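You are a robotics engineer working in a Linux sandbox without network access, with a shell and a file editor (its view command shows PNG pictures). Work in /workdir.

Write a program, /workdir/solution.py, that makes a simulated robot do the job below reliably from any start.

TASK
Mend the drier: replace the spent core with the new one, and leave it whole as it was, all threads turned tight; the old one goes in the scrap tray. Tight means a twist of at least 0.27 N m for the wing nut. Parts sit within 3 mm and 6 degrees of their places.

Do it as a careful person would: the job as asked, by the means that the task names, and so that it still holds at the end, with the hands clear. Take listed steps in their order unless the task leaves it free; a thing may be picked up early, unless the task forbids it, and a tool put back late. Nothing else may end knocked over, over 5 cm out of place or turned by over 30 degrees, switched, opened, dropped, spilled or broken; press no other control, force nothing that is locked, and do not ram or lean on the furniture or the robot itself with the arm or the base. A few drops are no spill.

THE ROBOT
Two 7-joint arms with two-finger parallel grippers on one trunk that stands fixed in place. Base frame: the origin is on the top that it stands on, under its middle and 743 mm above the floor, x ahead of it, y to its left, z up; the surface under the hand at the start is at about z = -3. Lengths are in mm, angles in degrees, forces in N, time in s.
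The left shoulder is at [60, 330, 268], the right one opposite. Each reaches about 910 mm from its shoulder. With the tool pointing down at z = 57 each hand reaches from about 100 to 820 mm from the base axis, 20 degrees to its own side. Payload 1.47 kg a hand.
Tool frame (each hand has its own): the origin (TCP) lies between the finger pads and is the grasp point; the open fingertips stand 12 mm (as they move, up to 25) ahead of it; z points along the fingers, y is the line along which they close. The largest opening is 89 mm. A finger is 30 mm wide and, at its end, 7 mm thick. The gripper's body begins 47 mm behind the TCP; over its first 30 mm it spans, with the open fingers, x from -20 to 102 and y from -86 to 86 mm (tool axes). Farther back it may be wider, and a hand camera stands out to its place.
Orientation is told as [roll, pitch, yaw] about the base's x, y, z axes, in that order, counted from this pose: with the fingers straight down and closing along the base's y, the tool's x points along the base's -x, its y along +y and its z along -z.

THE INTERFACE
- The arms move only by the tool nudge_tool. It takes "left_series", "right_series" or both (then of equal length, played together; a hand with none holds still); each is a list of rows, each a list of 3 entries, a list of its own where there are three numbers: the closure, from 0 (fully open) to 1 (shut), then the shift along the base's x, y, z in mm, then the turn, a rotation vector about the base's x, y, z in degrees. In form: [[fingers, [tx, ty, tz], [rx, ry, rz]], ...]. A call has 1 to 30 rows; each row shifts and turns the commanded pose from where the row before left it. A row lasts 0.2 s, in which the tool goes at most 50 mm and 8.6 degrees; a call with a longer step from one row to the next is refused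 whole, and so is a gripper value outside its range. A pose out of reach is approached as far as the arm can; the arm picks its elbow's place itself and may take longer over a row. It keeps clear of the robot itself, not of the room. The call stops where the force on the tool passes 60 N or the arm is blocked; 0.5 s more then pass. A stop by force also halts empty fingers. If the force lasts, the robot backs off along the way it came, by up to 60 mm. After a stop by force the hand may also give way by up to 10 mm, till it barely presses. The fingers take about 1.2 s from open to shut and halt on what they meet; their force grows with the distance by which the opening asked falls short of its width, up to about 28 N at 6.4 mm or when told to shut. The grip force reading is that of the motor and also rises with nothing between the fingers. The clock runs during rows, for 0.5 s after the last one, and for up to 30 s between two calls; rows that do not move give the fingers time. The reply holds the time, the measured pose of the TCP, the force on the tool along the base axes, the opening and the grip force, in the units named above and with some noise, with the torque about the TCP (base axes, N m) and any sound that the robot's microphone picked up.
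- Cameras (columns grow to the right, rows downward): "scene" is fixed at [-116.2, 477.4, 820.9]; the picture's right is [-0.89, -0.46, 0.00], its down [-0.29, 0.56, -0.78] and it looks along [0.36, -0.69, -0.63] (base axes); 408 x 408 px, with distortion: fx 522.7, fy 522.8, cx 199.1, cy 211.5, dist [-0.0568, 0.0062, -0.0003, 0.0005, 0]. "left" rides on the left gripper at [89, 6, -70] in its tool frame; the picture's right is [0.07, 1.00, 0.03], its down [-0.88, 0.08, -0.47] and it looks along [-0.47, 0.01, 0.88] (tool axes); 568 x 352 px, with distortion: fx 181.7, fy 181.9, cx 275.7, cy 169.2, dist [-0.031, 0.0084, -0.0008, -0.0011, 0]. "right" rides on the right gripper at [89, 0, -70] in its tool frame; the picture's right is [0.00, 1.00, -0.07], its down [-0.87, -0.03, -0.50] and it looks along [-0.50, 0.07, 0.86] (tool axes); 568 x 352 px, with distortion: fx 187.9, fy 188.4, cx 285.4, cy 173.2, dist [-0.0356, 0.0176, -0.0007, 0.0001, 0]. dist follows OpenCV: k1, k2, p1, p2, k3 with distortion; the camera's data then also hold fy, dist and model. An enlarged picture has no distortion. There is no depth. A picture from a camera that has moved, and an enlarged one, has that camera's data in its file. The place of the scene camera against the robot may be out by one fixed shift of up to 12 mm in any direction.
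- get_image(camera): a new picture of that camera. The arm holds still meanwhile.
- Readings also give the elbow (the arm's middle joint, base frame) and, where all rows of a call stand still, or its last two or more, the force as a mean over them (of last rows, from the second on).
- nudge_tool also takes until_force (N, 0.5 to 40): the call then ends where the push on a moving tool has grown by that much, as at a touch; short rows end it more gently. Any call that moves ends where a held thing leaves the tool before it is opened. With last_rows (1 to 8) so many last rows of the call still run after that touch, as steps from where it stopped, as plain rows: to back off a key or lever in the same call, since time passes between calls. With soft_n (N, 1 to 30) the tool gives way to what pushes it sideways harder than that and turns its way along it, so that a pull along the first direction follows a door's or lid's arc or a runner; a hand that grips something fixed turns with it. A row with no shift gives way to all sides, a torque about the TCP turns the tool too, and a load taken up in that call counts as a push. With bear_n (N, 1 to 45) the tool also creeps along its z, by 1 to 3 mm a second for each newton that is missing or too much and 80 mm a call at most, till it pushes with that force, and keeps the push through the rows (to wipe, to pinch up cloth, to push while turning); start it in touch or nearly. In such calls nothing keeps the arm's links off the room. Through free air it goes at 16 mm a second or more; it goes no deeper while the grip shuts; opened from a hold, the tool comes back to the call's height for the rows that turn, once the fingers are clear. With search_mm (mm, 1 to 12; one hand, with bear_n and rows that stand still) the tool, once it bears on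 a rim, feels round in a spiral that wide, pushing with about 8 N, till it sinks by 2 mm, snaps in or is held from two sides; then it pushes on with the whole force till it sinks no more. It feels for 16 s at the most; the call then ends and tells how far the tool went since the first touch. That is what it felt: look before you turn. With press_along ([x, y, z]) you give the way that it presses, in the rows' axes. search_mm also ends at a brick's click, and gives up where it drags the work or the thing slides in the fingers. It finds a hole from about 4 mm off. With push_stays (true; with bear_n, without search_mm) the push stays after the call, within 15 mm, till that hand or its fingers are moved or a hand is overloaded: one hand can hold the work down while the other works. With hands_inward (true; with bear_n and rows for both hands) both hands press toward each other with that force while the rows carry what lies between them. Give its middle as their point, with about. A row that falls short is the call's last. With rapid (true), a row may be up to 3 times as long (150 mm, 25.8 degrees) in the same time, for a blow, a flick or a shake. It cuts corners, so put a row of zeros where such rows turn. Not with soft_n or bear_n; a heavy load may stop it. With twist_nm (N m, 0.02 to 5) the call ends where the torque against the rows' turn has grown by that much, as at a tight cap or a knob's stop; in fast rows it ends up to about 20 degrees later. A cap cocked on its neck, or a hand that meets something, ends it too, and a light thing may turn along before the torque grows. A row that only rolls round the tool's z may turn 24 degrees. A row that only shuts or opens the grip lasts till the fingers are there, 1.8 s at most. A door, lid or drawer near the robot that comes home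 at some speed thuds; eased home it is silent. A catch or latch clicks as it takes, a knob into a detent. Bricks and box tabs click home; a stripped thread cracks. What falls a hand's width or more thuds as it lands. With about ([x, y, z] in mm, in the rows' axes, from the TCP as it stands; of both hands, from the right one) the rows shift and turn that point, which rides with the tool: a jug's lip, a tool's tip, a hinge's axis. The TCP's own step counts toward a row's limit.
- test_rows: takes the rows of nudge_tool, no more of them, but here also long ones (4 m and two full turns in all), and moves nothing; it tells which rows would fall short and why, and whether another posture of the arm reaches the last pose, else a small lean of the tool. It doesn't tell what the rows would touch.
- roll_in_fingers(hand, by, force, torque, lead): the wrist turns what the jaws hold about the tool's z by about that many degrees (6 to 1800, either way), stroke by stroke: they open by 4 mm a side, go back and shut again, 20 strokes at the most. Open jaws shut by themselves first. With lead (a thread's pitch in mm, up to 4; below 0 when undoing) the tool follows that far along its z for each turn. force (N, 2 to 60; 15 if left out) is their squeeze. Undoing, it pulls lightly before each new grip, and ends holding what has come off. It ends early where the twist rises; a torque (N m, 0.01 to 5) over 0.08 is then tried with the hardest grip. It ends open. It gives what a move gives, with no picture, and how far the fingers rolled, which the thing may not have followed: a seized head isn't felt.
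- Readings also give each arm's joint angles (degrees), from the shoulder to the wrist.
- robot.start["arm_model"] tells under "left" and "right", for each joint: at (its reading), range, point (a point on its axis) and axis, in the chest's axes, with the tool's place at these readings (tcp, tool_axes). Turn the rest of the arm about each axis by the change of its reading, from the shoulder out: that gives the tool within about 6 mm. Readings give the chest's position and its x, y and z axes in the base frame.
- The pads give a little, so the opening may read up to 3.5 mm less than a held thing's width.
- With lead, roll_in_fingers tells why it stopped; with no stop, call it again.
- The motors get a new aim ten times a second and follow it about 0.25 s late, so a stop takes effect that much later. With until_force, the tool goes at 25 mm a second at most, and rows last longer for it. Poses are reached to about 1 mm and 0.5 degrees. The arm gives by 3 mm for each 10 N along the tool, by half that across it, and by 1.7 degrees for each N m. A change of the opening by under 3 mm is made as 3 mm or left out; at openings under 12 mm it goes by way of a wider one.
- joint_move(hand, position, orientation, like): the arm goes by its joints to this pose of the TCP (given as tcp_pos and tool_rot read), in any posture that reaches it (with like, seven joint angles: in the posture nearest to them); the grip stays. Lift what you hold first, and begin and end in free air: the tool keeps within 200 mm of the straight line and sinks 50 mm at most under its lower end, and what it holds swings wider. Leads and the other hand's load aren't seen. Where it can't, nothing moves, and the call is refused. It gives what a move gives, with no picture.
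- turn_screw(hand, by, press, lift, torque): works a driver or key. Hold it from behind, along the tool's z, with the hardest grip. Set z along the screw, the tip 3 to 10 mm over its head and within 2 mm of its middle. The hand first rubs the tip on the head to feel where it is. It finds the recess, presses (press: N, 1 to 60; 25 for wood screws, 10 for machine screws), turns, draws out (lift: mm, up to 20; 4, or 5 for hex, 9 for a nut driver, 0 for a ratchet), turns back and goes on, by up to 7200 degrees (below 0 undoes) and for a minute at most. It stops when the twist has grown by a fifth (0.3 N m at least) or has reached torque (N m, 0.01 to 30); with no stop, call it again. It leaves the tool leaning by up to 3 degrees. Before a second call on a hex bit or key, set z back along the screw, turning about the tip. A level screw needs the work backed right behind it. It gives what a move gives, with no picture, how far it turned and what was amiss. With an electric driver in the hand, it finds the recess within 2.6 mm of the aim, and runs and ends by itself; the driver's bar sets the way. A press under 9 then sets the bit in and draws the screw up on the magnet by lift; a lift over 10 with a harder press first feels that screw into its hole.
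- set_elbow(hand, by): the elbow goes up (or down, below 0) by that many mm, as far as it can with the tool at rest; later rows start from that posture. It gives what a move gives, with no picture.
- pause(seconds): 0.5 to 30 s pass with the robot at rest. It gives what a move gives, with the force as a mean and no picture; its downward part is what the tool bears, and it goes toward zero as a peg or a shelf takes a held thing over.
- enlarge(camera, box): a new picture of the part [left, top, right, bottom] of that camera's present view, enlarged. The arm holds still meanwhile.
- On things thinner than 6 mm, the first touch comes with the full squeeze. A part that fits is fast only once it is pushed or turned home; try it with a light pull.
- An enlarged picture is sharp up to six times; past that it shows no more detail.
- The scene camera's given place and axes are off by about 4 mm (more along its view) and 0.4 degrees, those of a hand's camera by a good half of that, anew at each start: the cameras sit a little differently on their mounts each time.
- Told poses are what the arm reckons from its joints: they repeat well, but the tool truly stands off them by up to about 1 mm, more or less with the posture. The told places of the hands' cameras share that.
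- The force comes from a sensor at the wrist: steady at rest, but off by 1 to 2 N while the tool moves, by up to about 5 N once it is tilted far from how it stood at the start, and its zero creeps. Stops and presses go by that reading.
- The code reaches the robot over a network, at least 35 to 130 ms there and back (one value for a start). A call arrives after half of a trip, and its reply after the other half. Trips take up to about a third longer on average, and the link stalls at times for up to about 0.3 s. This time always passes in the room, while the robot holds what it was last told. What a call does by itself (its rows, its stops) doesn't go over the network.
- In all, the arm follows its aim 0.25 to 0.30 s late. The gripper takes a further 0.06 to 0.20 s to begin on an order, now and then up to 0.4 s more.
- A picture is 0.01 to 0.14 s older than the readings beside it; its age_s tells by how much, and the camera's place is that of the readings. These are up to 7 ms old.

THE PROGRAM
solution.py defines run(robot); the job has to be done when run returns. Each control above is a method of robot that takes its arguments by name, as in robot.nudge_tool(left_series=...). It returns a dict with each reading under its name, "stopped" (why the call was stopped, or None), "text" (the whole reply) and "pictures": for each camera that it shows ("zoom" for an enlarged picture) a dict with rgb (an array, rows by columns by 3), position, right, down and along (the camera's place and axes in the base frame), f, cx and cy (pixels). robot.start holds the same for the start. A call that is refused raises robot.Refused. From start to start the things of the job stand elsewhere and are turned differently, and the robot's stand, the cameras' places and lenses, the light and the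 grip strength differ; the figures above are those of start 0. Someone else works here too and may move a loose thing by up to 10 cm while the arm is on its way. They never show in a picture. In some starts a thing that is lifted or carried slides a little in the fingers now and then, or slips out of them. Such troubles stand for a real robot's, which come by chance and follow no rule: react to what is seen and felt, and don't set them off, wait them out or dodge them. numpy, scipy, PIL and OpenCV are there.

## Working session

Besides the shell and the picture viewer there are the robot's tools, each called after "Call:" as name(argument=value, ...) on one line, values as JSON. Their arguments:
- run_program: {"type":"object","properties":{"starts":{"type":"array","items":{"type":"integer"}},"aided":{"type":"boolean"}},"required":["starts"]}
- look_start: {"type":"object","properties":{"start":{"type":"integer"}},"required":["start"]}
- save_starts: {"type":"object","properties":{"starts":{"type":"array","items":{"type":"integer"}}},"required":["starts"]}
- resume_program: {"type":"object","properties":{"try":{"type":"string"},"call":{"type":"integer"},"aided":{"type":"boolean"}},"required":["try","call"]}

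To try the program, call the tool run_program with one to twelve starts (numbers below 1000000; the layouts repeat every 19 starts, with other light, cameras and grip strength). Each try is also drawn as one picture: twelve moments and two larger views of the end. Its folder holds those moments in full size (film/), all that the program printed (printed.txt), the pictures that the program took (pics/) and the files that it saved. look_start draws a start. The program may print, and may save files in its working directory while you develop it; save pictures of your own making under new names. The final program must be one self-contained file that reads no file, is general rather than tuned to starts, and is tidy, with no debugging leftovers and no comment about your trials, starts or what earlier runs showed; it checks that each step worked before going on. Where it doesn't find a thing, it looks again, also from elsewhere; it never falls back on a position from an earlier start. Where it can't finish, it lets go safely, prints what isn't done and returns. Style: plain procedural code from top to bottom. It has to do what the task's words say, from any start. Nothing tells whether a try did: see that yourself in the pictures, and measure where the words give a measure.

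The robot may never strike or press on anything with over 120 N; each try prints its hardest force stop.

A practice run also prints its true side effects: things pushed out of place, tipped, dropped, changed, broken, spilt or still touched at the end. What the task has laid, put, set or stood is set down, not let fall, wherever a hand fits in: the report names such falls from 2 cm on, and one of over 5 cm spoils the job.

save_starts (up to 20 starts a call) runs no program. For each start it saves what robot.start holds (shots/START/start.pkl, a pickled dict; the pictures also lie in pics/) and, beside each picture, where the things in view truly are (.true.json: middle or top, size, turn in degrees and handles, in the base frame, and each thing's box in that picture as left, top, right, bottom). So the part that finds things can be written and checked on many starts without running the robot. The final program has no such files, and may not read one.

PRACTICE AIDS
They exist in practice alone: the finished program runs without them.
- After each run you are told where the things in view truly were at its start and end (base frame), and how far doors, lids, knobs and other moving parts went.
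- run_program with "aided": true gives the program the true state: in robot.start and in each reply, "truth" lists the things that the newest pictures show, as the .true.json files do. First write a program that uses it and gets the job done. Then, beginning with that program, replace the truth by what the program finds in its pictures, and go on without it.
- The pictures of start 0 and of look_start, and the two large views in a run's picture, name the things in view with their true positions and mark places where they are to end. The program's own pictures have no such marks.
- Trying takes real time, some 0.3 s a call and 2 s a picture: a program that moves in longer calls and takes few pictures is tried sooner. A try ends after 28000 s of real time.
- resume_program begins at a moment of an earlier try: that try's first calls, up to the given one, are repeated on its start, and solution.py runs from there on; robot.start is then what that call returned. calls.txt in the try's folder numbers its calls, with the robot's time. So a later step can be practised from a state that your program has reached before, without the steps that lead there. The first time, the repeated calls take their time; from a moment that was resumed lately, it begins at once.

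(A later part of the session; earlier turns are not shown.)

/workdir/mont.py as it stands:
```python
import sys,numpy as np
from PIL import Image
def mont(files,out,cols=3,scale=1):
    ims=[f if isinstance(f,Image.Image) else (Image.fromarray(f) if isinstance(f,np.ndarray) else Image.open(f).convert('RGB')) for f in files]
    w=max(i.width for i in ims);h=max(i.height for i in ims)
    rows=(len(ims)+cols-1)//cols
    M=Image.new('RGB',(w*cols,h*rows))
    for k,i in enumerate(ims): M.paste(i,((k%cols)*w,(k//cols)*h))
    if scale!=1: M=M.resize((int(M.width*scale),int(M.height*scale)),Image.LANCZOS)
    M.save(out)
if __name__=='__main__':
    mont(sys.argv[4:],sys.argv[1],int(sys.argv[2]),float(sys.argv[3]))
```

```bash
cd /workdir && cat src/e_handling.py
```

```text
# ---------------------------------------------------------------- taking up and setting down

def describe_holds():
    """Where each part is gripped: the width there, the yaws of the jaws and the height of the fingertips."""
    round_about = range(0, 360, 15)
    work.shell.hold = SimpleNamespace(width=23.6, yaws=(90, 270), tips=FLANGE_TOP + 3.5, open_by=20)
    work.plate.hold = SimpleNamespace(width=28, yaws=round_about, tips=16.5, open_by=18)
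    work.spent.hold = work.fresh.hold = SimpleNamespace(width=53.2, yaws=round_about, tips=57, open_by=18)
    for nut in work.nuts:
        nut.hold = SimpleNamespace(width=5.4, yaws=(0, 180), tips=15.6, open_by=22)


def tip_reach(opening):
    return 11.3 + finger_advance(opening)


def grasp_on(thing, yaw):
    """The tool's pose in the frame of a part that it holds from straight above."""
    size = thing.size[0]
    return pointing_down(UP * (thing.hold.tips * size + tip_reach(thing.hold.width * size)), yaw)


def holding(width):
    return max(2.0, width - 4.5) < work.opening < width + 3


def close_on(thing, width):
    """Shut the jaws; returns whether they hold something of that width."""
    play([jaw_row(0)])
    if holding(width):
        work.held, work.grip = thing, inv(work.tool) @ thing.pose
        work.grip[1, 3] -= middle(thing, work.grip)[1]
    return holding(width)


def let_go(by):
    work.held = None
    play([jaw_row(work.opening + by)])


def pick(thing):
    """Take a part up where it was last seen; returns whether it is in the hand."""
    width = thing.hold.width * thing.size[0]
    opening, maps, options = width + thing.hold.open_by, margin_maps(thing), []
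    for yaw, lean in product(thing.hold.yaws, (0, -15, 15, -25, 25) if thing.period == 0 else (0,)):
        grasp = grasp_on(thing, yaw) @ pose(8 * UP) @ pose(turn=(0, lean, 0)) @ pose(-8 * UP)
        tool = thing.pose @ grasp
        options.append((crowding(maps, apply(tool, hand_cloud(opening))) + wrist_cost(tool) + 4 * abs(lean), grasp))
    hover = 2 * thing.shape.centre[2] - thing.hold.tips + 25
    best = best_in_reach(options, lambda option: route(raised(thing.pose @ option[1], hover)) + [thing.pose @ option[1]], 100)
    if not best:
        raise Trouble("cannot get at the " + thing.name)
    travel(raised(thing.pose @ best[1], hover))
    set_jaws(opening)
    if not still_there(thing):
        return False
    settle_on(raised(thing.pose @ best[1], hover - 15))
    return not feel_to(thing.pose @ best[1], 7) and close_on(thing, width)


def look_in_hand():
    """Measure how the part sits in the fingers; returns whether it is seen there."""
    thing = work.held
    if work.opening < 2:
        return False
    view = view_of(thing, 8)
    slides = box([0], [0], np.arange(2, -20, -1.0))
    thing.pose = raised(thing.pose, slides[likeness(thing, [view], thing.pose, slides).argmax(), 2])
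    share = fit(thing, [view], (2, 0.3, 3, 0.5, 3, 0.5), axes=view.tool)
    work.grip = inv(view.tool) @ thing.pose
    return share > 0.4


def put(thing, goals, stops, slack=3.5):
    """Set the held part down at the best of the (cost, pose) goals, checking it at these heights above."""
    maps, hand = margin_maps(thing), hand_cloud(work.opening + 14)
    options = [(cost + crowding(maps, apply(goal @ inv(work.grip), hand)) + wrist_cost(goal @ inv(work.grip)), goal)
               for cost, goal in goals]
    best = best_in_reach(options, lambda option: route(option[1] @ inv(work.grip)))
    if not best:
        raise Trouble("there is no room to set down the " + thing.name)
    goal, force = best[1], 14 if thing is work.shell else 5
    if not travel(raised(goal, stops[0]) @ inv(work.grip)):
        return False
    for height, lower in zip(stops, stops[1:] + [-8]):
        if not look_in_hand():
            return False
        settle_on(raised(goal, height) @ inv(work.grip))
        if feel_to(raised(goal, lower) @ inv(work.grip), force):
            break
    if work.opening > 2 and thing.pose[2, 3] - goal[2, 3] > slack:
        play([row()] * 3, bear_n=force, search_mm=4)
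    arrived = work.opening > 2 and thing.pose[2, 3] - goal[2, 3] < slack
    if arrived:
        work.grip = inv(work.tool) @ raised(thing.pose, goal[2, 3] - thing.pose[2, 3])
        thing.pose = goal
    return arrived


def turned_ways(thing, goal, step):
    """The goal at each yaw, with a cost for turning the part that far."""
    return [(norm(turn_of(goal @ yawed(yaw) @ inv(thing.pose))) / 10, goal @ yawed(yaw)) for yaw in range(0, 360, step)]


def free_places(thing):
    """Goals on bare table near the part, with room round them."""
    room = int(norm(thing.shape.corners[:, :2], axis=1).max()) + 35
    bare = (height_map(8, thing) <= np.float32(work.table)).astype(np.uint8)
    places = box(np.arange(130, 500, 15), np.arange(-260, 300, 15), [work.table])
    cost = norm(places[:, :2] - middle(thing)[:2], axis=1) / 4
    cost += 3 * np.maximum(0, 210 - norm(places[:, :2] - SHOULDER, axis=1))
    space = 2 * cv2.distanceTransform(bare, cv2.DIST_L2, 5)[cells_of(places)]
    cost += np.where(space > room - 25, np.maximum(0, room + 15 - space), np.inf)
    return [(cost[index] + extra, goal) for index in cost.argsort()[:24:2]
            for extra, goal in turned_ways(thing, pose(places[index]) @ yawed(bearing(thing.pose[:3, 0])), 30)]


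def set_aside(thing):
    return put(thing, free_places(thing), [18], 8)


def bring(thing, set_down, arrived):
    """Take a part, set it down and see that it has arrived; after a mishap find it and begin again."""
    for _ in range(8):
        placed = (work.held or pick(thing)) and set_down(thing)
        let_go(14)
        if not placed:
            travel(raised(work.tool, 40))
        find(thing)
        if placed and arrived(thing):
            return
    raise Trouble("cannot get the " + thing.name + " to its place")


def stands_at(thing, goal, slack=2.8):
    return norm(thing.pose[:3, 3] - goal[:3, 3]) < slack and tilt_of(thing.pose) < 5


def move_aside(thing):
    bring(thing, set_aside, lambda part: stands_at(part, raised(part.pose, work.table - part.pose[2, 3]), 5))


def fit_in(thing, goal, step, stops):
    bring(thing, lambda part: put(part, turned_ways(part, goal, step), stops), lambda part: stands_at(part, goal))


def uncover(thing, height):
    """Confirm that a part which was hidden so far stands on the drier's axis."""
    thing.pose = seat(height)
    find(thing)


def set_in_tray(thing):
    return put(thing, turned_ways(thing, raised(work.tray.pose, 4), 15), [20], 8)


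def in_tray(thing):
    return abs(apply(inv(sized(work.tray)), middle(thing))[:2]).max() < 55 and lowest(thing) < work.table + 9


# ---------------------------------------------------------------- the wing nuts

def stroke_window(nut):
    """The tool's pose at the clockwise end of the freest half turn round a nut."""
    maps, options = margin_maps(nut), []
    at = apply(nut.pose, grasp_on(nut, 0)[:3, 3])
    costs = {yaw: crowding(maps, apply(pointing_down(at + 2 * UP, yaw), hand_cloud(PAST_WINGS))) for yaw in range(0, 360, 15)}
    for yaw in costs:
        wrist = wrist_at(pointing_down(at, yaw))
        if -160 < wrist < -25:
            cost = sum(costs[(yaw + turn) % 360] for turn in range(-15, 196, 15))
            options.append((cost + abs(wrist + 90), pointing_down(at, yaw)))
    best = best_in_reach(options, lambda option: route(option[1] @ yawed(10)) + [option[1] @ yawed(-185)])
    if not best:
        raise Trouble("there is no room to turn the wing nut")
    return yaw_of(best[1])


def over_nut(nut, yaw):
    return pointing_down(nut.pose[:3, 3] + grasp_on(nut, 0)[:3, 3], yaw)


def straddle(nut, side):
    """Bring the open fingers down beside the wings; returns how far that is into the half turn of a stroke."""
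    yaw = bearing(nut.pose[:3, 0])
    nut.pose = pose(np.r_[(nut.pose[:2, 3] + seat(0, side)[:2, 3]) / 2, nut.pose[2, 3]], UP * yaw)
    start = stroke_window(nut)
    into = (yaw - start) % 180
    set_jaws(PAST_WINGS)
    travel(raised(over_nut(nut, start + into), 16))
    settle_on(raised(over_nut(nut, start + into), 16))
    if feel_to(over_nut(nut, start + into), 7):
        raise Trouble("something is in the way of the wing nut")
    return into


def regrip(nut, turn):
    """Open past the wings, turn the hand back and take the wings again."""
    if turn:
        play([jaw_row(PAST_WINGS)])
        play(spin_rows(turn))
        error = over_nut(nut, 0)[:3, 3] - work.tool[:3, 3]
        if abs(error).max() > 0.8:
            play([row(error)])
    play([jaw_row(0)])
    return holding(nut.hold.width * nut.size[0])


def unscrew(nut, side):
    """Turn a nut off its rod; returns whether it came away in the hand."""
    lead, top = PITCH * nut.size[0] / 360, seat(ROD_TOP)[2, 3]
    angle, back = 180 - straddle(nut, side), 0
    for _ in range(int((top - nut.pose[2, 3]) / lead / 180) + 8):
        if not regrip(nut, back):
            return False
        rise = np.clip(top - 0.5 - nut.pose[2, 3], 0, angle * lead)
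        if play(spin_rows(angle, rise)):
            return False
        nut.pose, angle, back = raised(nut.pose, rise) @ yawed(angle), 180, -180
        if nut.pose[2, 3] > top - 1.2:
            before, grip = work.tool, inv(work.tool) @ nut.pose
            if not feel_to(raised(before, 9), 4.5) and work.opening > 2:
                work.held, work.grip = nut, grip
                nut.pose = work.tool @ grip
                return True
            if work.opening < 2:
                return False
    return False


def threaded(nut, side):
    offset = nut.pose[:3, 3] - seat(FLANGE_TOP, side)[:3, 3]
    return norm(offset[:2]) < 2.5 and -3 < offset[2] < 13 and tilt_of(nut.pose) < 10


def take_nut_off(nut, side):
    for _ in range(6):
        find(nut)
        if not threaded(nut, side):
            return move_aside(nut)
        placed = unscrew(nut, side) and set_aside(nut)
        let_go(22)
        if placed:
            return find(nut)
    raise Trouble("cannot get a wing nut off")


def start_thread(nut, side):
    """Set the held nut on its rod and give it most of a turn."""
    goals = [seat(ROD_TOP - 1.5, side) @ yawed(yaw) for yaw in range(0, 360, 10)]
    if not put(nut, [(-wrist_at(goal @ inv(work.grip)), goal) for goal in goals], [12]):
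        return False
    for angle in range(int(work.wrist) + 160, 60, -40):
        corners = [raised(nut.pose, -share) @ yawed(-angle * share) @ inv(work.grip) for share in np.linspace(0, 1, 13)[1:]]
        if in_reach(corners):
            play(rows_through(corners), twist_nm=0.15)
            break
    nut.pose = work.tool @ work.grip
    return work.opening > 2


def screw_down(nut, side):
    """Run a nut down its rod till the twist rises; returns whether it did."""
    lead, seated = PITCH * nut.size[0] / 360, seat(FLANGE_TOP)[2, 3]
    angle, back = straddle(nut, side), 0
    for _ in range(int((nut.pose[2, 3] - seated) / lead / 180) + 6):
        if not regrip(nut, back):
            return False
        gap = nut.pose[2, 3] - seated
        sink, yaw = np.clip(gap, 0, angle * lead), yaw_of(work.tool)
        stopped = play(spin_rows(-angle, -sink, 23 if gap > 1.8 else 6.1), twist_nm=0.12)
        nut.pose, angle, back = raised(nut.pose, -sink) @ yawed(yaw_of(work.tool) - yaw), 180, 180
        if stopped:
            return True
    return False


def tighten():
    """Turn on in small steps; returns whether the twist reached what is asked, with a good margin."""
    for _ in range(24):
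        if work.twist > TIGHT:
            return True
        play([row(turn=-1.2 * UP)])
    return False


def put_nut_on(nut, side):
    for _ in range(10):
        if not threaded(nut, side):
            tight = pick(nut) and start_thread(nut, side) and False
        else:
            tight = screw_down(nut, side) and tighten()
        let_go(22)
        find(nut)
        if tight and stands_at(nut, seat(FLANGE_TOP, side), 2):
            return
    raise Trouble("cannot get a wing nut tight")


# ---------------------------------------------------------------- the job

def clear_hand():
    """Set down whatever is held, open the hand and take it up."""
    if work.held and work.opening > 2:
        feel_to(raised(work.tool, work.table - lowest(work.held) - 3), 14 if work.held is work.shell else 5)
    let_go(20)
    play(rows_through([raised(work.tool, max(0, 380 - work.tool[2, 3]))]))


def run(robot):
    set_up(robot)
    left = ["find the things", "take the wing nuts off", "take the shell and the spring plate off",
            "put the spent core in the scrap tray", "put the new core in", "put the spring plate and the shell back",
            "put the wing nuts on and tighten them"]
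    try:
        park_right_arm()
        survey()
        left.pop(0)
        for nut, side in zip(work.nuts, (-1, 1)):
            take_nut_off(nut, side)
        left.pop(0)
        move_aside(work.shell)
        work.spent.pose = seat()
        uncover(work.plate, CORE_LENGTH - PEG_LENGTH)
        move_aside(work.plate)
        left.pop(0)
        bring(work.spent, set_in_tray, in_tray)
        left.pop(0)
        find(work.fresh)
        fit_in(work.fresh, seat(), 15, [30])
        left.pop(0)
        fit_in(work.plate, raised(work.fresh.pose, (CORE_LENGTH - PEG_LENGTH) * work.base.size[0]), 15, [20])
        fit_in(work.shell, seat(), 180, [128, 28])
        left.pop(0)
        for nut, side in zip(work.nuts, (-1, 1)):
            put_nut_on(nut, side)
        print("The drier is mended.")
    except (Trouble, robot.Refused) as reason:
        print(f"Stopped: {reason}. Not done: {'; '.join(left)}.")
    clear_hand()
```

```bash
cd /workdir && cat dev/debug.py; cat dev/off.py; cat lg.sh; cat dev/sub.py
```

```text
# ======== debug wrapper (development only)
import pickle as _pk, time as _tm, traceback as _tb
_D = SimpleNamespace(n=0, depth=0, truth={}, clock=0, stop=None)
np.set_printoptions(precision=1, suppress=True, linewidth=200)
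_TN = {"shell": "drier shell"}
def _desc(t):
    if getattr(t, 'pose', None) is None: return t.name + ' ?'
    s = '%s %s foot %.1f yaw %.1f tilt %.1f' % (t.name, middle(t), t.pose[2, 3], bearing(t.pose[:3, 0]), tilt_of(t.pose))
    L = _D.truth.get(_TN.get(t.name, t.name))
    if L:
        x = min(L, key=lambda x: norm(np.array(x['centre']) - middle(t)))
        s += ' | true %s foot %s yaw %s tilt %s' % ([int(a) for a in x['centre']], x.get('foot_top_z', [None])[0], x['yaw'], x['tilt'])
    return s
_LOG = []
def _say(*a):
    with open('log.txt', 'a') as f: print('%6.1f %s' % (_D.clock, ' ' * _D.depth), *a, file=f)
class _Proxy:
    def __init__(s, r): s.r = r; s.start = r.start; s.Refused = r.Refused; s.calls = 0
    def __getattr__(s, name):
        def f(**k):
            r = getattr(s.r, name)(**k); s.calls += 1
            if 'clock' in r: _D.clock = r['clock']
            if r.get('pictures') and r.get('truth'):
                T = {}
                for t in r['truth']:
                    if 'centre' in t: T.setdefault(t['name'], []).append(t)
                _D.truth.update(T)
            if name == 'nudge_tool' and (r['stopped'] or len(k) > 1 or norm(r['left_contact_force']) > 14 or abs(r['left_ft_torque'][2]) > .1):
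                ex = [l for l in r['text'].split('\n') if not l.startswith(('left', 'right', 'chest', 'clock'))]
                _say('.', {a: b for a, b in k.items() if 'series' not in a}, r['left_tcp_pos'], r['left_tool_rot'][2], 'F', r['left_contact_force'], 'Tz', r['left_ft_torque'][2], 'w', r['left_gripper_width'], (r['stopped'] or '')[:45], ex if 'search_mm' in k else '')
            if name == 'test_rows' and 'every row' not in r['text']: _D.short = getattr(_D, 'short', 0) + 1; (_D.short % 10 == 1) and _say('x', r['text'][:130])
            return r
        return f
_make_view = make_view
def make_view(picture, opening):
    v = _make_view(picture, opening); v.n = _D.n
    d = dict(picture); d['rgb'] = cv2.imencode('.png', picture['rgb'])[1]
    d.update(opening=opening, truth=dict(_D.truth), clock=_D.clock, calls=work.robot.calls, work={k: getattr(work, k, None) for k in ('mount', 'told_mount', 'table', 'grey', 'grip', 'tool', 'wrist', 'closure', 'lens')},
             things=[(t.pose, t.size) for t in work.things], held=[t is work.held for t in work.things])
    _pk.dump(d, open('v%03d.pkl' % _D.n, 'wb')); _D.n += 1
    return v
def _wrap(name):
    g = globals()[name]
    def f(*a, **k):
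        n0 = _D.n; _D.depth += 1; t0 = _tm.process_time(); held = getattr(work, 'held', None)
        try: r = g(*a, **k)
        finally: _D.depth -= 1
        t = a[0] if a and hasattr(a[0], 'shape') and hasattr(a[0], 'name') else held
        vs = [v.n for v in a[1]] if len(a) > 1 and isinstance(a[1], list) and a[1] and hasattr(a[1][0], 'n') else list(range(n0, _D.n))
        _say(name, '->', np.round(r, 2) if isinstance(r, float) else (r if not isinstance(r, (list, np.ndarray, SimpleNamespace)) else ''), _desc(t) if t else '', 'v%d-%d' % (vs[0], vs[-1]) if vs else '',
             ('grip %s %s' % (work.grip[:3, 3], work.grip[:2, 2] * 57.3)) if name == 'look_in_hand' else '', 'q %.2f l %.2f' % (_D.q, _D.l) if name in ('identify', 'still_there', 'look_in_hand') else '', 'c%d cpu %.1f' % (work.robot.calls, _tm.process_time() - t0))
        if name == 'measure_drier':
            m = inv(work.told_mount) @ work.mount; _say('  mount', m[:3, 3], turn_of(m), 'size %.3f table %.1f' % (work.base.size[0], work.table), _desc(work.shell))
        if name == _D.stop: raise Trouble('debug stop')
        return r
    globals()[name] = f
_D.q = _D.l = 0
_fit, _likeness = fit, likeness
def fit(*a, **k):
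    r = _fit(*a, **k); l = _likeness(a[0], a[1], a[0].pose)[0]
    if getattr(_D, 'key', None) != (a[1][0].n if a[1] else 0, id(a[0])) or r * l > _D.q * _D.l: _D.q, _D.l = r, l
    _D.key = (a[1][0].n if a[1] else 0, id(a[0])); return r
for _n in 'find_on_table measure_drier survey identify still_there find pick look_in_hand put straddle unscrew start_thread screw_down tighten stand_up find_tray'.split():
    if _n in globals(): _wrap(_n)
_run = run
def run(robot):
    try: _run(_Proxy(robot))
    except Exception: _tb.print_exc(); print(_tb.format_exc())
"""offline harness: exec the src files, load saved pictures"""
import pickle,glob,sys,time
sys.path.insert(0,'/workdir')
from mont import mont
for _f in sorted(glob.glob('/workdir/src/*.py')): exec(compile(open(_f).read(),_f,'exec'))
np.set_printoptions(precision=1,suppress=True,linewidth=200)
def toolof(st):
    T=pose(st['left_tcp_pos']);T[:3,:3]=Rotation.from_euler('xyz',st['left_tool_rot'],degrees=True).as_matrix()@np.diag([-1.,1,-1]);return T
def loadviews(files,reset=True):
    P=[pickle.load(open(f,'rb')) for f in files]
    if reset:
        work.things=[];work.finger=finger_shape();work.told_mount=inv(toolof(P[0]['state']))@camera_pose(P[0]);work.mount=work.told_mount.copy();work.table=-5.
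    V=[make_view(p,p['state']['left_gripper_width']) for p in P]
    for v,p in zip(V,P): v.truth=p.get('truth');v.rgb=p['rgb']
    return V
def truth(V):
    T={}
    for v in V:
        for t in v.truth or []:
            if 'centre' in t: T.setdefault(t['name'],{})[t['centre'][1]]=t
    return {k:[x[j] for j in sorted(x)] for k,x in T.items()}
def overlay(v,things=None,z=1):
    im=(255*(np.clip(v.image,0,255)/255)**0.75).astype(np.uint8)
    if z!=1: im=cv2.resize(im,None,fx=z,fy=z)
    for t in (others() if things is None else things):
        m=match_edges(v,t,3)
        if not m: continue
        u=project(v.lens,apply(to_camera(v)@sized(t),m.points));ok=(abs(misses([m]))<1.3)&(m.trust>.25)
        for a,o in zip(u,ok):
            x,y=np.round((a+.5)*z-.5).astype(int);im[y:y+1,x:x+1]=(0,255,255) if o else (255,0,255)
    return im
def desc(t,at=None):
    at=t.pose if at is None else at
    return '%s %s foot %.1f yaw %.1f tilt %.1f size %s'%(t.name,middle(t,at),at[2,3],bearing(at[:3,0]),tilt_of(at),(t.size*100))
#!/bin/bash
# lg.sh start [from [to]] : compact log of the last run of that start
d=$(ls -d /workdir/runs/*_start$1 | tail -1)
awk -v a=${2:-0} -v b=${3:-99999} '$1>=a && $1<=b' $d/log.txt | grep -v "twist_nm': 0.12.*[0-9]  $" | grep -v " find -> " | sed -e 's/  */ /g' -e 's/stopped in row [0-9]* (left hand): the//' -e 's/ cpu [0-9.]*//' -e 's/\[ /[/g' | cut -c1-${W:-200}
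def sub(p,a,b):
    p='/workdir/'+p;s=open(p).read();assert s.count(a)==1,(p,s.count(a),a);open(p,'w').write(s.replace(a,b))
def fn(p,name,new):
    """replace a whole top-level function"""
    import re
    p='/workdir/'+p;s=open(p).read();i=s.index('\ndef %s('%name)+1;m=re.search(r'\n\n\n(?=\S)',s[i:]);j=i+m.start()+1 if m else len(s)
    open(p,'w').write(s[:i]+new.strip('\n')+'\n'+s[j:] if new else s[:i]+s[j+2:])
```

View /workdir/start0/pics/000_scene.png

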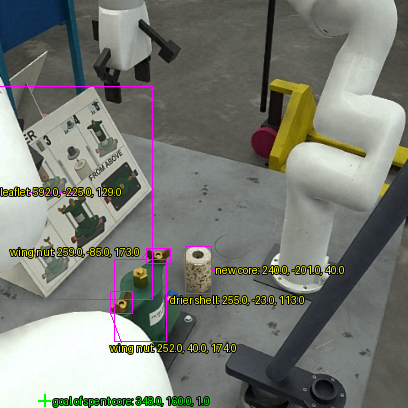

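```bash
cd /workdir && W=220 ./lg.sh 208 | head -150; ls runs/013_start208 | head -20
```

```text
 12.5 find_on_table -> 0.76 shell [305.2 -122.3 107.8] foot 36.8 yaw 85.8 tilt 0.0 | true [305, -125, 102] foot 31.0 yaw -94.0 tilt 0 v0-3 c11
 24.9 identify -> True wing nut [301. -183.5 157.2] foot 144.7 yaw 86.1 tilt 0.2 | true [300, -184, 157] foot 145.0 yaw -94.0 tilt 0 v5-11 q 0.86 l 0.37 c26
 24.9 identify -> True wing nut [309.6 -64.9 158.1] foot 145.6 yaw 148.0 tilt 0.7 | true [309, -65, 158] foot 146.0 yaw 148.0 tilt 0 v5-11 q 0.88 l 0.39 c26
 24.9 measure_drier -> v4-12 c26
 24.9 mount [-1.1 -0. -3.1] [0. 0. -0.2] size 0.953 table -9.7 shell [305.3 -124.2 103.5] foot 31.3 yaw 85.9 tilt 0.0 | true [305, -125, 102] foot 31.0 yaw -94.0 tilt 0
 24.9 find_on_table -> 0.75 leaflet [464.3 -506.5 120.4] foot -8.8 yaw 72.5 tilt 0.0 | true [463, -528, 131] foot -10.0 yaw -108.0 tilt 0 v0-10 c26
 24.9 find_on_table -> 0.69 scrap tray [222.4 167.3 7.2] foot -9.2 yaw 76.6 tilt 0.0 | true [223, 170, 7] foot -10.0 yaw -104.0 tilt 0 v0-10 c26
 24.9 find_on_table -> 0.9 new core [458.7 -105.8 29.5] foot -11.5 yaw 2.1 tilt 0.0 | true [458, -107, 31] foot -10.0 yaw 72.0 tilt 0 v0-10 c26
 24.9 survey -> None v0-12 c26
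 60.6 identify -> True wing nut [300.7 -183.6 157.3] foot 144.8 yaw 85.9 tilt 0.0 | true [300, -184, 157] foot 145.0 yaw -94.0 tilt 0 v13-14 q 0.87 l 0.40 c33
 68.0 . {'until_force': 7} [300.6, -183.7, 183.4] 85.8 F [0.1, 0.5, 0.4] Tz -0.01 w 52.0 
 68.0 straddle -> 25.87 wing nut [300.9 -183.5 157.3] foot 144.8 yaw 85.9 tilt 0.0 | true [300, -184, 157] foot 145.0 yaw -94.0 tilt 0 c40
 178.8 . {'until_force': 4.5} [301.3, -183.9, 202.3] -119.8 F [0.0, 0.4, -0.7] Tz -0.02 w 5.1 
 178.8 unscrew -> True wing nut [301.1 -183.5 175.5] foot 163.0 yaw 60.1 tilt 0.1 | true [300, -184, 157] foot 145.0 yaw -94.0 tilt 0 c97
 183.1 look_in_hand -> True wing nut [160.1 -154.4 19.2] foot 6.7 yaw 59.9 tilt 0.7 | true [159, -155, 19] foot 7.0 yaw -120.0 tilt 0 v15-15 grip [1. -0.1 41.7] [-0.8 -0.1] q 0.71 l 0.06 c100
 185.9 . {'until_force': 5} [160.1, -155.6, 31.7] -119.4 F [0.0, 0.5, 0.6] Tz -0.01 w 5.1  force on th 
 185.9 put -> True wing nut [160. -155. 2.8] foot -9.7 yaw 60.1 tilt 0.0 | true [159, -155, 19] foot 7.0 yaw -120.0 tilt 0 v15-15 c102
 197.7 identify -> True wing nut [160.2 -155.8 2.8] foot -9.7 yaw 60.8 tilt 0.4 | true [159, -156, 3] foot -10.0 yaw -119.0 tilt 0 v16-17 q 0.59 l 0.29 c110
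 205.5 identify -> True wing nut [309.6 -64.8 158.7] foot 146.2 yaw 148.0 tilt 0.7 | true [309, -65, 158] foot 146.0 yaw 148.0 tilt 0 v18-19 q 0.91 l 0.34 c116
 211.1 . {'until_force': 7} [309.7, -65.0, 185.1] 148.0 F [-0.3, 0.4, -0.4] Tz -0.01 w 52.0 
 211.1 straddle -> 87.97 wing nut [309.6 -64.8 158.7] foot 146.2 yaw 148.0 tilt 0.0 | true [309, -65, 158] foot 146.0 yaw 148.0 tilt 0 c120
 303.1 . {'until_force': 4.5} [309.8, -64.8, 202.4] -120.0 F [-0.3, 0.6, -0.8] Tz -0.01 w 5.1 
 303.1 unscrew -> True wing nut [309.7 -64.8 175.6] foot 163.1 yaw 59.8 tilt 0.0 | true [309, -65, 158] foot 146.0 yaw 148.0 tilt 0 c168
 307.1 look_in_hand -> True wing nut [355.7 55.2 19.7] foot 7.2 yaw 59.8 tilt 0.3 | true [355, 55, 19] foot 7.0 yaw 60.0 tilt 0 v20-20 grip [0.3 -0. 41.1] [-0. -0.1] q 0.68 l 0.07 c171
 310.9 . {'until_force': 5} [355.6, 54.0, 31.1] -120.1 F [-0.6, 0.4, -0.1] Tz -0.01 w 5.1  force on th 
 310.9 put -> True wing nut [355. 55. 2.8] foot -9.7 yaw 59.8 tilt 0.0 | true [355, 55, 19] foot 7.0 yaw 60.0 tilt 0 v20-20 c174
 320.2 identify -> True wing nut [355.6 54.3 3. ] foot -9.5 yaw 60.1 tilt 0.0 | true [355, 54, 3] foot -10.0 yaw 60.0 tilt 0 v21-22 q 0.87 l 0.35 c182
 327.0 still_there -> True shell [305. -124.2 103.5] foot 31.3 yaw 85.8 tilt 0.0 | true [305, -125, 102] foot 31.0 yaw -94.0 tilt 0 v23-23 q 0.85 l 0.26 c186
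 330.4 . {'until_force': 7} [304.2, -124.5, 172.6] -3.9 F [-1.0, 1.3, -0.8] Tz -0.02 w 41.9 
 331.9 pick -> True shell [305. -124.2 103.5] foot 31.3 yaw 85.8 tilt 0.0 | true [305, -125, 102] foot 31.0 yaw -94.0 tilt 0 v23-23 c189
 338.3 look_in_hand -> True shell [488.7 40.6 80. ] foot 7.8 yaw 86.0 tilt 0.2 | true [488, 40, 78] foot 8.0 yaw -94.0 tilt 0 v24-24 grip [-0.6 -0.6 141.4] [0.3 0.3] q 0.79 l 0.21 c192
 341.1 . {'until_force': 14} [491.1, 38.1, 130.9] -3.9 F [-0.9, 1.8, 8.7] Tz -0.03 w 22.4 
 341.1 put -> True shell [490. 40. 62.5] foot -9.7 yaw 85.8 tilt 0.0 | true [488, 40, 78] foot 8.0 yaw -94.0 tilt 0 v24-24 c194
 349.8 identify -> True shell [490.7 38.4 62.4] foot -9.8 yaw 86.0 tilt 0.1 | true [491, 38, 60] foot -10.0 yaw -94.0 tilt 0 v25-26 q 0.85 l 0.31 c202
 356.7 identify -> True spring plate [305. -124.4 120.1] foot 104.9 yaw 89.5 tilt 1.1 | true [305, -125, 122] foot 105.0 yaw -94.0 tilt 0 v27-28 q 0.77 l 0.38 c208
 360.9 still_there -> True spring plate [305. -124.4 120.1] foot 104.9 yaw 89.1 tilt 1.1 | true [305, -125, 122] foot 105.0 yaw -94.0 tilt 0 v29-29 q 0.77 l 0.30 c212
 364.0 . {'until_force': 7} [305.2, -125.0, 144.5] 104.2 F [-0.6, 0.5, -0.6] Tz -0.02 w 44.8 
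 365.4 pick -> True spring plate [305. -124.4 120.1] foot 104.9 yaw 89.1 tilt 1.1 | true [305, -125, 122] foot 105.0 yaw -94.0 tilt 0 v29-29 c215
 369.6 look_in_hand -> True spring plate [159.6 -50. 24.2] foot 8.9 yaw 89.2 tilt 1.0 | true [159, -50, 25] foot 8.0 yaw -94.0 tilt 1 v30-30 grip [0.5 -0. 39.7] [-0.9 -0.4] q 0.67 l 0.19 c218
 372.4 . {'until_force': 5} [159.1, -51.1, 29.5] 104.2 F [-0.4, 0.3, 0.0] Tz -0.03 w 26.4  force on th 
 372.4 put -> True spring plate [160. -50. 5.6] foot -9.7 yaw 89.1 tilt 0.0 | true [159, -50, 25] foot 8.0 yaw -94.0 tilt 1 v30-30 c220
 380.7 identify -> True spring plate [159.8 -49.8 5.3] foot -9.9 yaw 91.4 tilt 0.1 | true [159, -50, 6] foot -10.0 yaw -94.0 tilt 0 v31-32 q 0.77 l 0.39 c228
 385.9 still_there -> True spent core [305. -125.6 72.3] foot 31.3 yaw 87.0 tilt 0.0 | true [305, -125, 72] foot 31.0 yaw -94.0 tilt 0 v33-33 q 0.81 l 0.19 c232
 389.5 . {'until_force': 7} [305.8, -125.0, 107.1] 86.9 F [-0.5, 0.5, -0.5] Tz -0.02 w 68.8 
 391.5 pick -> True spent core [305. -125.6 72.3] foot 31.3 yaw 87.0 tilt 0.0 | true [305, -125, 72] foot 31.0 yaw -94.0 tilt 0 v33-33 c235
 398.1 look_in_hand -> True spent core [221. 167.9 57. ] foot 16.0 yaw 91.6 tilt 1.1 | true [221, 168, 56] foot 15.0 yaw -89.0 tilt 0 v34-34 grip [-0.9 -0.2 75.4] [0.8 0.2] q 0.75 l 0.23 c238
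 402.5 . {'until_force': 5} [222.4, 167.2, 71.2] 91.5 F [-0.4, 0.4, -2.0] Tz -0.01 w 50.9 
 402.5 put -> True spent core [222.4 167.3 35.8] foot -5.2 yaw 91.6 tilt 0.0 | true [221, 168, 56] foot 15.0 yaw -89.0 tilt 0 v34-34 c241
 410.4 identify -> True spent core [222. 167.4 35.2] foot -5.8 yaw 90.5 tilt 0.2 | true [222, 167, 35] foot -6.0 yaw -89.0 tilt 0 v35-36 q 0.77 l 0.43 c249
 417.5 identify -> True new core [457.8 -106.6 30.7] foot -10.2 yaw -3.7 tilt 0.1 | true [458, -107, 31] foot -10.0 yaw 72.0 tilt 0 v37-38 q 0.70 l 0.31 c255
 420.6 still_there -> True new core [457.9 -106.6 30.8] foot -10.2 yaw -5.1 tilt 0.1 | true [458, -107, 31] foot -10.0 yaw 72.0 tilt 0 v39-39 q 0.74 l 0.23 c259
 424.0 . {'until_force': 7} [457.6, -106.9, 65.8] 85.0 F [-0.6, 0.5, -0.5] Tz -0.02 w 68.8 
 426.0 pick -> True new core [457.9 -106.6 30.8] foot -10.2 yaw -5.1 tilt 0.1 | true [458, -107, 31] foot -10.0 yaw 72.0 tilt 0 v39-39 c262
 429.2 look_in_hand -> True new core [304.4 -124.8 103.5] foot 62.5 yaw -4.0 tilt 0.6 | true [304, -124, 103] foot 62.0 yaw 73.0 tilt 0 v40-40 grip [0.8 -0.2 75.4] [0.3 0.1] q 0.70 l 0.16 c265
 434.2 . {'until_force': 5} [305.5, -123.7, 107.1] 86.1 F [-0.4, 0.1, -0.2] Tz -0.02 w 52.5  force on th 
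 434.2 put -> True new core [305.3 -124.2 72.3] foot 31.3 yaw -4.1 tilt 0.0 | true [304, -124, 103] foot 62.0 yaw 73.0 tilt 0 v40-40 c269
 442.1 identify -> True new core [305.1 -124.1 71.9] foot 30.9 yaw -4.1 tilt 0.4 | true [305, -124, 72] foot 31.0 yaw 73.0 tilt 0 v41-42 q 0.64 l 0.31 c277
 446.2 still_there -> True spring plate [159.8 -50.1 5.3] foot -9.9 yaw 94.0 tilt 0.1 | true [159, -50, 6] foot -10.0 yaw -94.0 tilt 0 v43-43 q 0.75 l 0.37 c281
 450.8 . {'until_force': 7} [159.0, -49.9, 30.2] -176.2 F [-0.6, 0.5, -0.6] Tz -0.01 w 44.5 
 452.2 pick -> True spring plate [159.8 -50.1 5.3] foot -9.9 yaw 94.0 tilt 0.1 | true [159, -50, 6] foot -10.0 yaw -94.0 tilt 0 v43-43 c286
 456.9 look_in_hand -> True spring plate [306. -123.4 138.7] foot 123.5 yaw 11.1 tilt 0.6 | true [306, -124, 141] foot 124.0 yaw -177.0 tilt 1 v44-44 grip [-0.5 -0.2 41.5] [1.2 0.2] q 0.67 l 0.21 c289
 461.4 . {'until_force': 5} [304.3, -123.7, 145.1] 100.9 F [-0.6, 0.6, -0.2] Tz -0.01 w 26.4  force on th 
 461.4 put -> True spring plate [305.2 -124.3 120. ] foot 104.7 yaw 10.9 tilt 0.4 | true [306, -124, 141] foot 124.0 yaw -177.0 tilt 1 v44-44 c293
 469.7 identify -> True spring plate [304.4 -124.5 120.1] foot 104.8 yaw 14.8 tilt 0.7 | true [304, -125, 122] foot 105.0 yaw -178.0 tilt 0 v45-46 q 0.78 l 0.37 c301
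 473.9 still_there -> True shell [490.9 38. 62.4] foot -9.8 yaw 86.0 tilt 0.1 | true [491, 38, 60] foot -10.0 yaw -94.0 tilt 0 v47-47 q 0.87 l 0.24 c305
 477.3 . {'until_force': 7} [490.9, 37.4, 131.5] 176.4 F [-0.6, 0.3, -0.3] Tz -0.02 w 42.9 
 478.7 pick -> True shell [490.9 38. 62.4] foot -9.8 yaw 86.0 tilt 0.1 | true [491, 38, 60] foot -10.0 yaw -94.0 tilt 0 v47-47 c308
 484.0 look_in_hand -> True shell [304.8 -124.2 230.8] foot 158.6 yaw 85.5 tilt 0.4 | true [304, -124, 229] foot 158.0 yaw -95.0 tilt 0 v48-48 grip [0.5 0.4 141.7] [-0.4 -0.2] q 0.76 l 0.21 c311
 491.6 . {'until_force': 14} [305.2, -124.4, 200.2] 176.3 F [-0.6, 0.4, -3.8] Tz -0.01 w 22.7 
 491.6 look_in_hand -> True shell [304.6 -124.7 131.2] foot 59.0 yaw 85.9 tilt 0.3 | true [304, -125, 129] foot 58.0 yaw -94.0 tilt 0 v49-49 grip [0.6 0.3 141.6] [-0.4 -0.2] q 0.78 l 0.22 c316
 495.1 . {'until_force': 14} [306.1, -125.3, 172.4] 176.3 F [-0.7, 0.7, -2.6] Tz -0.03 w 22.7  force on th 
 495.1 put -> True shell [305.3 -124.2 103.5] foot 31.3 yaw 85.9 tilt 0.0 | true [304, -125, 129] foot 58.0 yaw -94.0 tilt 0 v48-49 c318
 503.8 identify -> True shell [305.4 -124.8 103.9] foot 31.7 yaw 86.0 tilt 0.2 | true [305, -125, 102] foot 31.0 yaw -94.0 tilt 0 v50-51 q 0.84 l 0.31 c326
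 509.0 still_there -> True wing nut [159.6 -155.7 2.8] foot -9.7 yaw 60.7 tilt 0.4 | true [159, -156, 3] foot -10.0 yaw -119.0 tilt 0 v52-52 q 0.90 l 0.34 c330
 513.5 . {'until_force': 7} [159.4, -155.9, 28.7] 60.7 F [-0.8, 0.4, -0.3] Tz -0.02 w 26.9 
 514.9 pick -> True wing nut [159.6 -155.7 2.8] foot -9.7 yaw 60.7 tilt 0.4 | true [159, -156, 3] foot -10.0 yaw -119.0 tilt 0 v52-52 c335
 522.7 look_in_hand -> True wing nut [299.7 -184.6 177.3] foot 164.8 yaw -134.1 tilt 2.2 | true [300, -184, 178] foot 166.0 yaw 46.0 tilt 0 v53-53 grip [-1.2 0.1 39.1] [1.9 -0.3] q 0.72 l 0.06 c339
 526.9 . {'until_force': 5} [300.4, -184.5, 189.6] -133.9 F [-0.6, 0.0, -0.2] Tz -0.03 w 5.1  force on th 
 526.9 put -> True wing nut [301.1 -183.4 166.3] foot 153.8 yaw -134.1 tilt 0.0 | true [300, -184, 178] foot 166.0 yaw 46.0 tilt 0 v53-53 c343
 533.7 . {'twist_nm': 0.15} [301.4, -183.4, 188.9] 35.8 F [-3.2, -2.7, -2.1] Tz 0.01 w 5.1 
 537.9 . {'twist_nm': 0.15} [300.7, -184.9, 188.6] -78.1 F [-3.1, -4.2, -2.7] Tz 0.0 w 5.1 
 537.9 start_thread -> True wing nut [300.7 -184.8 165.3] foot 152.8 yaw -78.1 tilt 0.3 | true [300, -184, 178] foot 166.0 yaw 46.0 tilt 0 v53-53 c346
 547.0 identify -> True wing nut [300.9 -183.8 162.3] foot 149.9 yaw -77.9 tilt 0.3 | true [300, -184, 163] foot 150.0 yaw 102.0 tilt 0 v54-55 q 0.90 l 0.37 c354
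 556.2 . {'until_force': 7} [301.0, -183.1, 188.7] 102.1 F [-0.3, 0.5, -0.1] Tz -0.03 w 51.5 
 556.2 straddle -> 177.15 wing nut [301. -183.6 162.3] foot 149.9 yaw -77.9 tilt 0.0 | true [300, -184, 163] foot 150.0 yaw 102.0 tilt 0 c361
 642.1 . {'twist_nm': 0.12} [300.9, -183.8, 183.9] 59.8 F [-0.5, 0.5, -0.3] Tz -0.03 w 5.1  torque grew 
 642.1 screw_down -> True wing nut [301. -183.6 157.5] foot 145.0 yaw -120.9 tilt 0.0 | true [300, -184, 163] foot 150.0 yaw 102.0 tilt 0 c398
 650.4 . {} [300.9, -183.9, 183.9] 48.4 F [-0.4, 0.6, 0.0] Tz 0.15 w 5.1 
 651.2 . {} [300.9, -183.9, 183.9] 47.1 F [-0.3, 0.6, 0.0] Tz 0.13 w 5.1 
 652.1 . {} [300.9, -183.9, 183.9] 46.0 F [-0.2, 0.5, 0.0] Tz 0.13 w 5.1 
 652.9 . {} [300.9, -183.9, 183.9] 45.0 F [-0.5, 0.5, 0.0] Tz 0.14 w 5.1 
 653.8 . {} [300.9, -183.9, 183.9] 43.6 F [-0.3, 0.4, 0.0] Tz 0.12 w 5.1 
 654.6 . {} [300.9, -183.9, 183.9] 42.3 F [-0.4, 0.5, 0.0] Tz 0.15 w 5.1 
 655.4 . {} [300.7, -184.0, 184.2] 41.4 F [-0.6, 0.7, 0.1] Tz 0.21 w 5.1 
 656.3 . {} [300.7, -184.0, 184.2] 40.0 F [-0.3, 0.9, -0.2] Tz 0.18 w 5.1 
 657.1 . {} [300.7, -184.0, 184.2] 38.8 F [-0.5, 0.5, 0.1] Tz 0.21 w 5.1 
 657.9 . {} [300.7, -184.0, 184.2] 37.6 F [-0.4, 0.5, -0.1] Tz 0.23 w 5.1 
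 658.8 . {} [300.7, -184.0, 184.2] 36.4 F [-0.3, 0.4, -0.1] Tz 0.24 w 5.1 
 659.6 . {} [300.7, -184.0, 184.2] 35.3 F [0.2, 1.0, -0.1] Tz 0.26 w 5.1 
 660.5 . {} [300.7, -184.0, 184.2] 34.2 F [-1.2, -0.5, -0.2] Tz 0.27 w 5.1 
 661.3 . {} [300.7, -184.1, 184.2] 33.1 F [0.7, 2.6, 0.2] Tz 0.34 w 5.6 
 662.1 . {} [300.7, -184.0, 184.2] 32.1 F [-0.8, 0.3, -0.1] Tz 0.39 w 5.6 
 662.1 tighten -> False c422
 672.6 identify -> True wing nut [300.8 -183.8 157.1] foot 144.7 yaw 32.9 tilt 0.8 | true [300, -184, 157] foot 145.0 yaw 32.0 tilt 0 v56-57 q 0.81 l 0.36 c430
 680.8 . {'until_force': 7} [302.2, -183.0, 183.3] 32.8 F [-0.2, 0.6, 0.1] Tz -0.01 w 52.0 
 680.8 straddle -> 107.85 wing nut [301. -183.6 157.1] foot 144.7 yaw 32.9 tilt 0.0 | true [300, -184, 157] foot 145.0 yaw 32.0 tilt 0 c436
 682.6 . {} [302.1, -183.1, 183.2] 32.9 F [-1.0, -0.5, 0.3] Tz -0.12 w 5.1 
 683.5 . {'twist_nm': 0.12} [302.1, -183.2, 183.3] 31.3 F [-0.2, 0.1, 0.1] Tz -0.35 w 5.1  torque grew 
 683.5 screw_down -> True wing nut [301. -183.6 157.1] foot 144.7 yaw 31.3 tilt 0.0 | true [300, -184, 157] foot 145.0 yaw 32.0 tilt 0 c438
 685.2 . {} [302.1, -183.2, 183.2] 30.0 F [-0.1, 1.6, 0.2] Tz 0.15 w 5.1 
 686.0 . {} [302.1, -183.2, 183.2] 29.2 F [-0.6, 0.3, 0.3] Tz 0.25 w 5.1 
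 686.8 . {} [302.2, -183.2, 183.2] 28.2 F [-1.7, 0.4, 0.3] Tz 0.36 w 5.6 
 687.8 . {} [302.2, -183.2, 183.2] 27.1 F [0.0, 1.6, -0.1] Tz 0.46 w 5.6 
 687.8 tighten -> True c443
 696.2 identify -> True wing nut [300.4 -183.9 156.8] foot 144.3 yaw 27.6 tilt 0.2 | true [300, -184, 157] foot 145.0 yaw 27.0 tilt 0 v58-59 q 0.83 l 0.38 c451
 703.3 still_there -> True wing nut [355.6 54.3 2.9] foot -9.5 yaw 60.0 tilt 0.0 | true [355, 54, 3] foot -10.0 yaw 60.0 tilt 0 v60-60 q 0.88 l 0.35 c455
 707.9 . {'until_force': 7} [355.2, 53.9, 29.2] -119.9 F [-0.2, 0.8, 0.1] Tz -0.03 w 26.4 
 709.6 pick -> True wing nut [355.6 54.3 2.9] foot -9.5 yaw 60.0 tilt 0.0 | true [355, 54, 3] foot -10.0 yaw 60.0 tilt 0 v60-60 c460
 713.7 look_in_hand -> True wing nut [310. -64.8 179. ] foot 166.5 yaw 55.5 tilt 0.2 | true [309, -66, 178] foot 165.0 yaw 56.0 tilt 0 v61-61 grip [1.1 -0.2 37.9] [-0.5 0. ] q 0.69 l 0.05 c463
 718.0 . {'until_force': 5} [309.6, -65.0, 191.7] -123.7 F [0.8, 1.7, -0.5] Tz -0.02 w 5.1  force on th 
 718.0 put -> True wing nut [309.6 -65. 166.3] foot 153.8 yaw 55.9 tilt 0.0 | true [309, -66, 178] foot 165.0 yaw 56.0 tilt 0 v61-61 c467
 724.8 . {'twist_nm': 0.15} [309.8, -64.0, 192.5] 44.6 F [-0.2, 0.8, -0.3] Tz -0.02 w 5.1 
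 729.1 . {'twist_nm': 0.15} [309.9, -65.8, 192.4] -69.9 F [-0.2, 0.9, -0.5] Tz -0.02 w 5.1 
 729.1 start_thread -> True wing nut [309.5 -65.3 167. ] foot 154.5 yaw 109.8 tilt 0.2 | true [309, -66, 178] foot 165.0 yaw 56.0 tilt 0 v61-61 c470
 737.7 identify -> True wing nut [309.6 -64.9 163.8] foot 151.3 yaw 108.4 tilt 0.1 | true [309, -65, 164] foot 151.0 yaw 108.0 tilt 0 v62-63 q 0.90 l 0.34 c478
 746.6 . {'until_force': 7} [309.8, -65.3, 189.4] -71.7 F [-0.3, 0.9, 0.1] Tz -0.02 w 52.5 
 746.6 straddle -> 3.36 wing nut [309.6 -64.9 163.8] foot 151.3 yaw 108.4 tilt 0.0 | true [309, -65, 164] foot 151.0 yaw 108.0 tilt 0 c484
 838.1 . {'twist_nm': 0.12} [309.6, -65.0, 184.3] 82.9 F [0.0, 1.6, 0.1] Tz -0.07 w 5.1  torque grew 
 838.1 screw_down -> True wing nut [309.6 -64.9 157.5] foot 145.0 yaw -98.4 tilt 0.0 | true [309, -65, 164] foot 151.0 yaw 108.0 tilt 0 c528
 858.2 tighten -> False c552
 866.7 identify -> True wing nut [309.6 -64.9 158. ] foot 145.5 yaw 54.4 tilt 0.1 | true [309, -65, 158] foot 145.0 yaw -126.0 tilt 0 v64-65 q 0.81 l 0.37 c560
 875.9 . {'until_force': 7} [309.9, -64.5, 184.7] 54.6 F [-0.1, 1.2, 0.2] Tz -0.01 w 52.0 
 875.9 straddle -> 129.41 wing nut [309.6 -64.9 158. ] foot 145.5 yaw 54.4 tilt 0.0 | true [309, -65, 158] foot 145.0 yaw -126.0 tilt 0 c567
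 878.5 . {'twist_nm': 0.12} [310.0, -64.6, 184.6] 50.9 F [-1.0, -0.3, 0.2] Tz -0.08 w 5.1  torque grew 
 878.5 screw_down -> True wing nut [309.6 -64.9 157.5] foot 145.0 yaw 50.7 tilt 0.0 | true [309, -65, 158] foot 145.0 yaw -126.0 tilt 0 c569
 894.6 . {} [310.0, -64.9, 184.5] 28.5 F [1.1, 2.1, 0.1] Tz 0.12 w 5.1 
 895.4 . {} [310.0, -64.9, 184.5] 27.5 F [0.9, 1.9, -0.1] Tz 0.11 w 5.1 
 898.8 tighten -> False c593
 906.9 identify -> True wing nut [309.4 -64.9 157.5] foot 145.0 yaw -157.3 tilt 0.3 | true [309, -65, 158] foot 145.0 yaw -158.0 tilt 0 v66-67 q 0.92 l 0.39 c601
 914.2 . {'until_force': 7} [309.0, -65.2, 183.5] 22.8 F [0.0, 1.1, -0.1] Tz -0.03 w 52.0 
 914.2 straddle -> 97.74 wing nut [309.5 -64.9 157.5] foot 145.0 yaw -157.3 tilt 0.0 | true [309, -65, 158] foot 145.0 yaw -158.0 tilt 0 c605
 916.7 . {'twist_nm': 0.12} [309.1, -65.4, 183.5] 21.5 F [-0.9, 0.9, 0.0] Tz -0.15 w 5.1  torque grew 
 916.7 screw_down -> True wing nut [309.5 -64.9 157.5] foot 145.0 yaw -158.5 tilt 0.0 | true [309, -65, 158] foot 145.0 yaw -158.0 tilt 0 c607
 919.3 . {} [309.1, -65.5, 183.5] 18.1 F [1.0, 1.5, -0.3] Tz 0.13 w 5.1 
 920.1 . {} [309.1, -65.5, 183.5] 17.2 F [0.7, 1.1, -0.1] Tz 0.12 w 5.1 
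 921.0 . {} [309.1, -65.5, 183.5] 15.8 F [0.9, 1.0, -0.1] Tz 0.13 w 5.1 
 921.9 . {} [309.1, -65.5, 183.5] 14.6 F [-0.6, 1.4, 0.3] Tz 0.11 w 5.1 
 922.7 . {} [309.1, -65.5, 183.5] 13.5 F [0.0, 0.7, -0.1] Tz 0.14 w 5.1 
 924.6 . {} [309.1, -65.5, 183.5] 10.9 F [-0.2, 1.1, 0.0] Tz 0.12 w 5.1 
 925.4 . {} [309.1, -65.5, 183.5] 10.1 F [-0.1, 1.3, 0.1] Tz 0.12 w 5.1 
calls.txt
film
film.png
log.txt
pics
printed.txt
solution.py
v000.pkl
v001.pkl
v002.pkl
v003.pkl
v004.pkl
v005.pkl
v006.pkl
v007.pkl
v008.pkl
v009.pkl
v010.pkl
v011.pkl
v012.pkl
```

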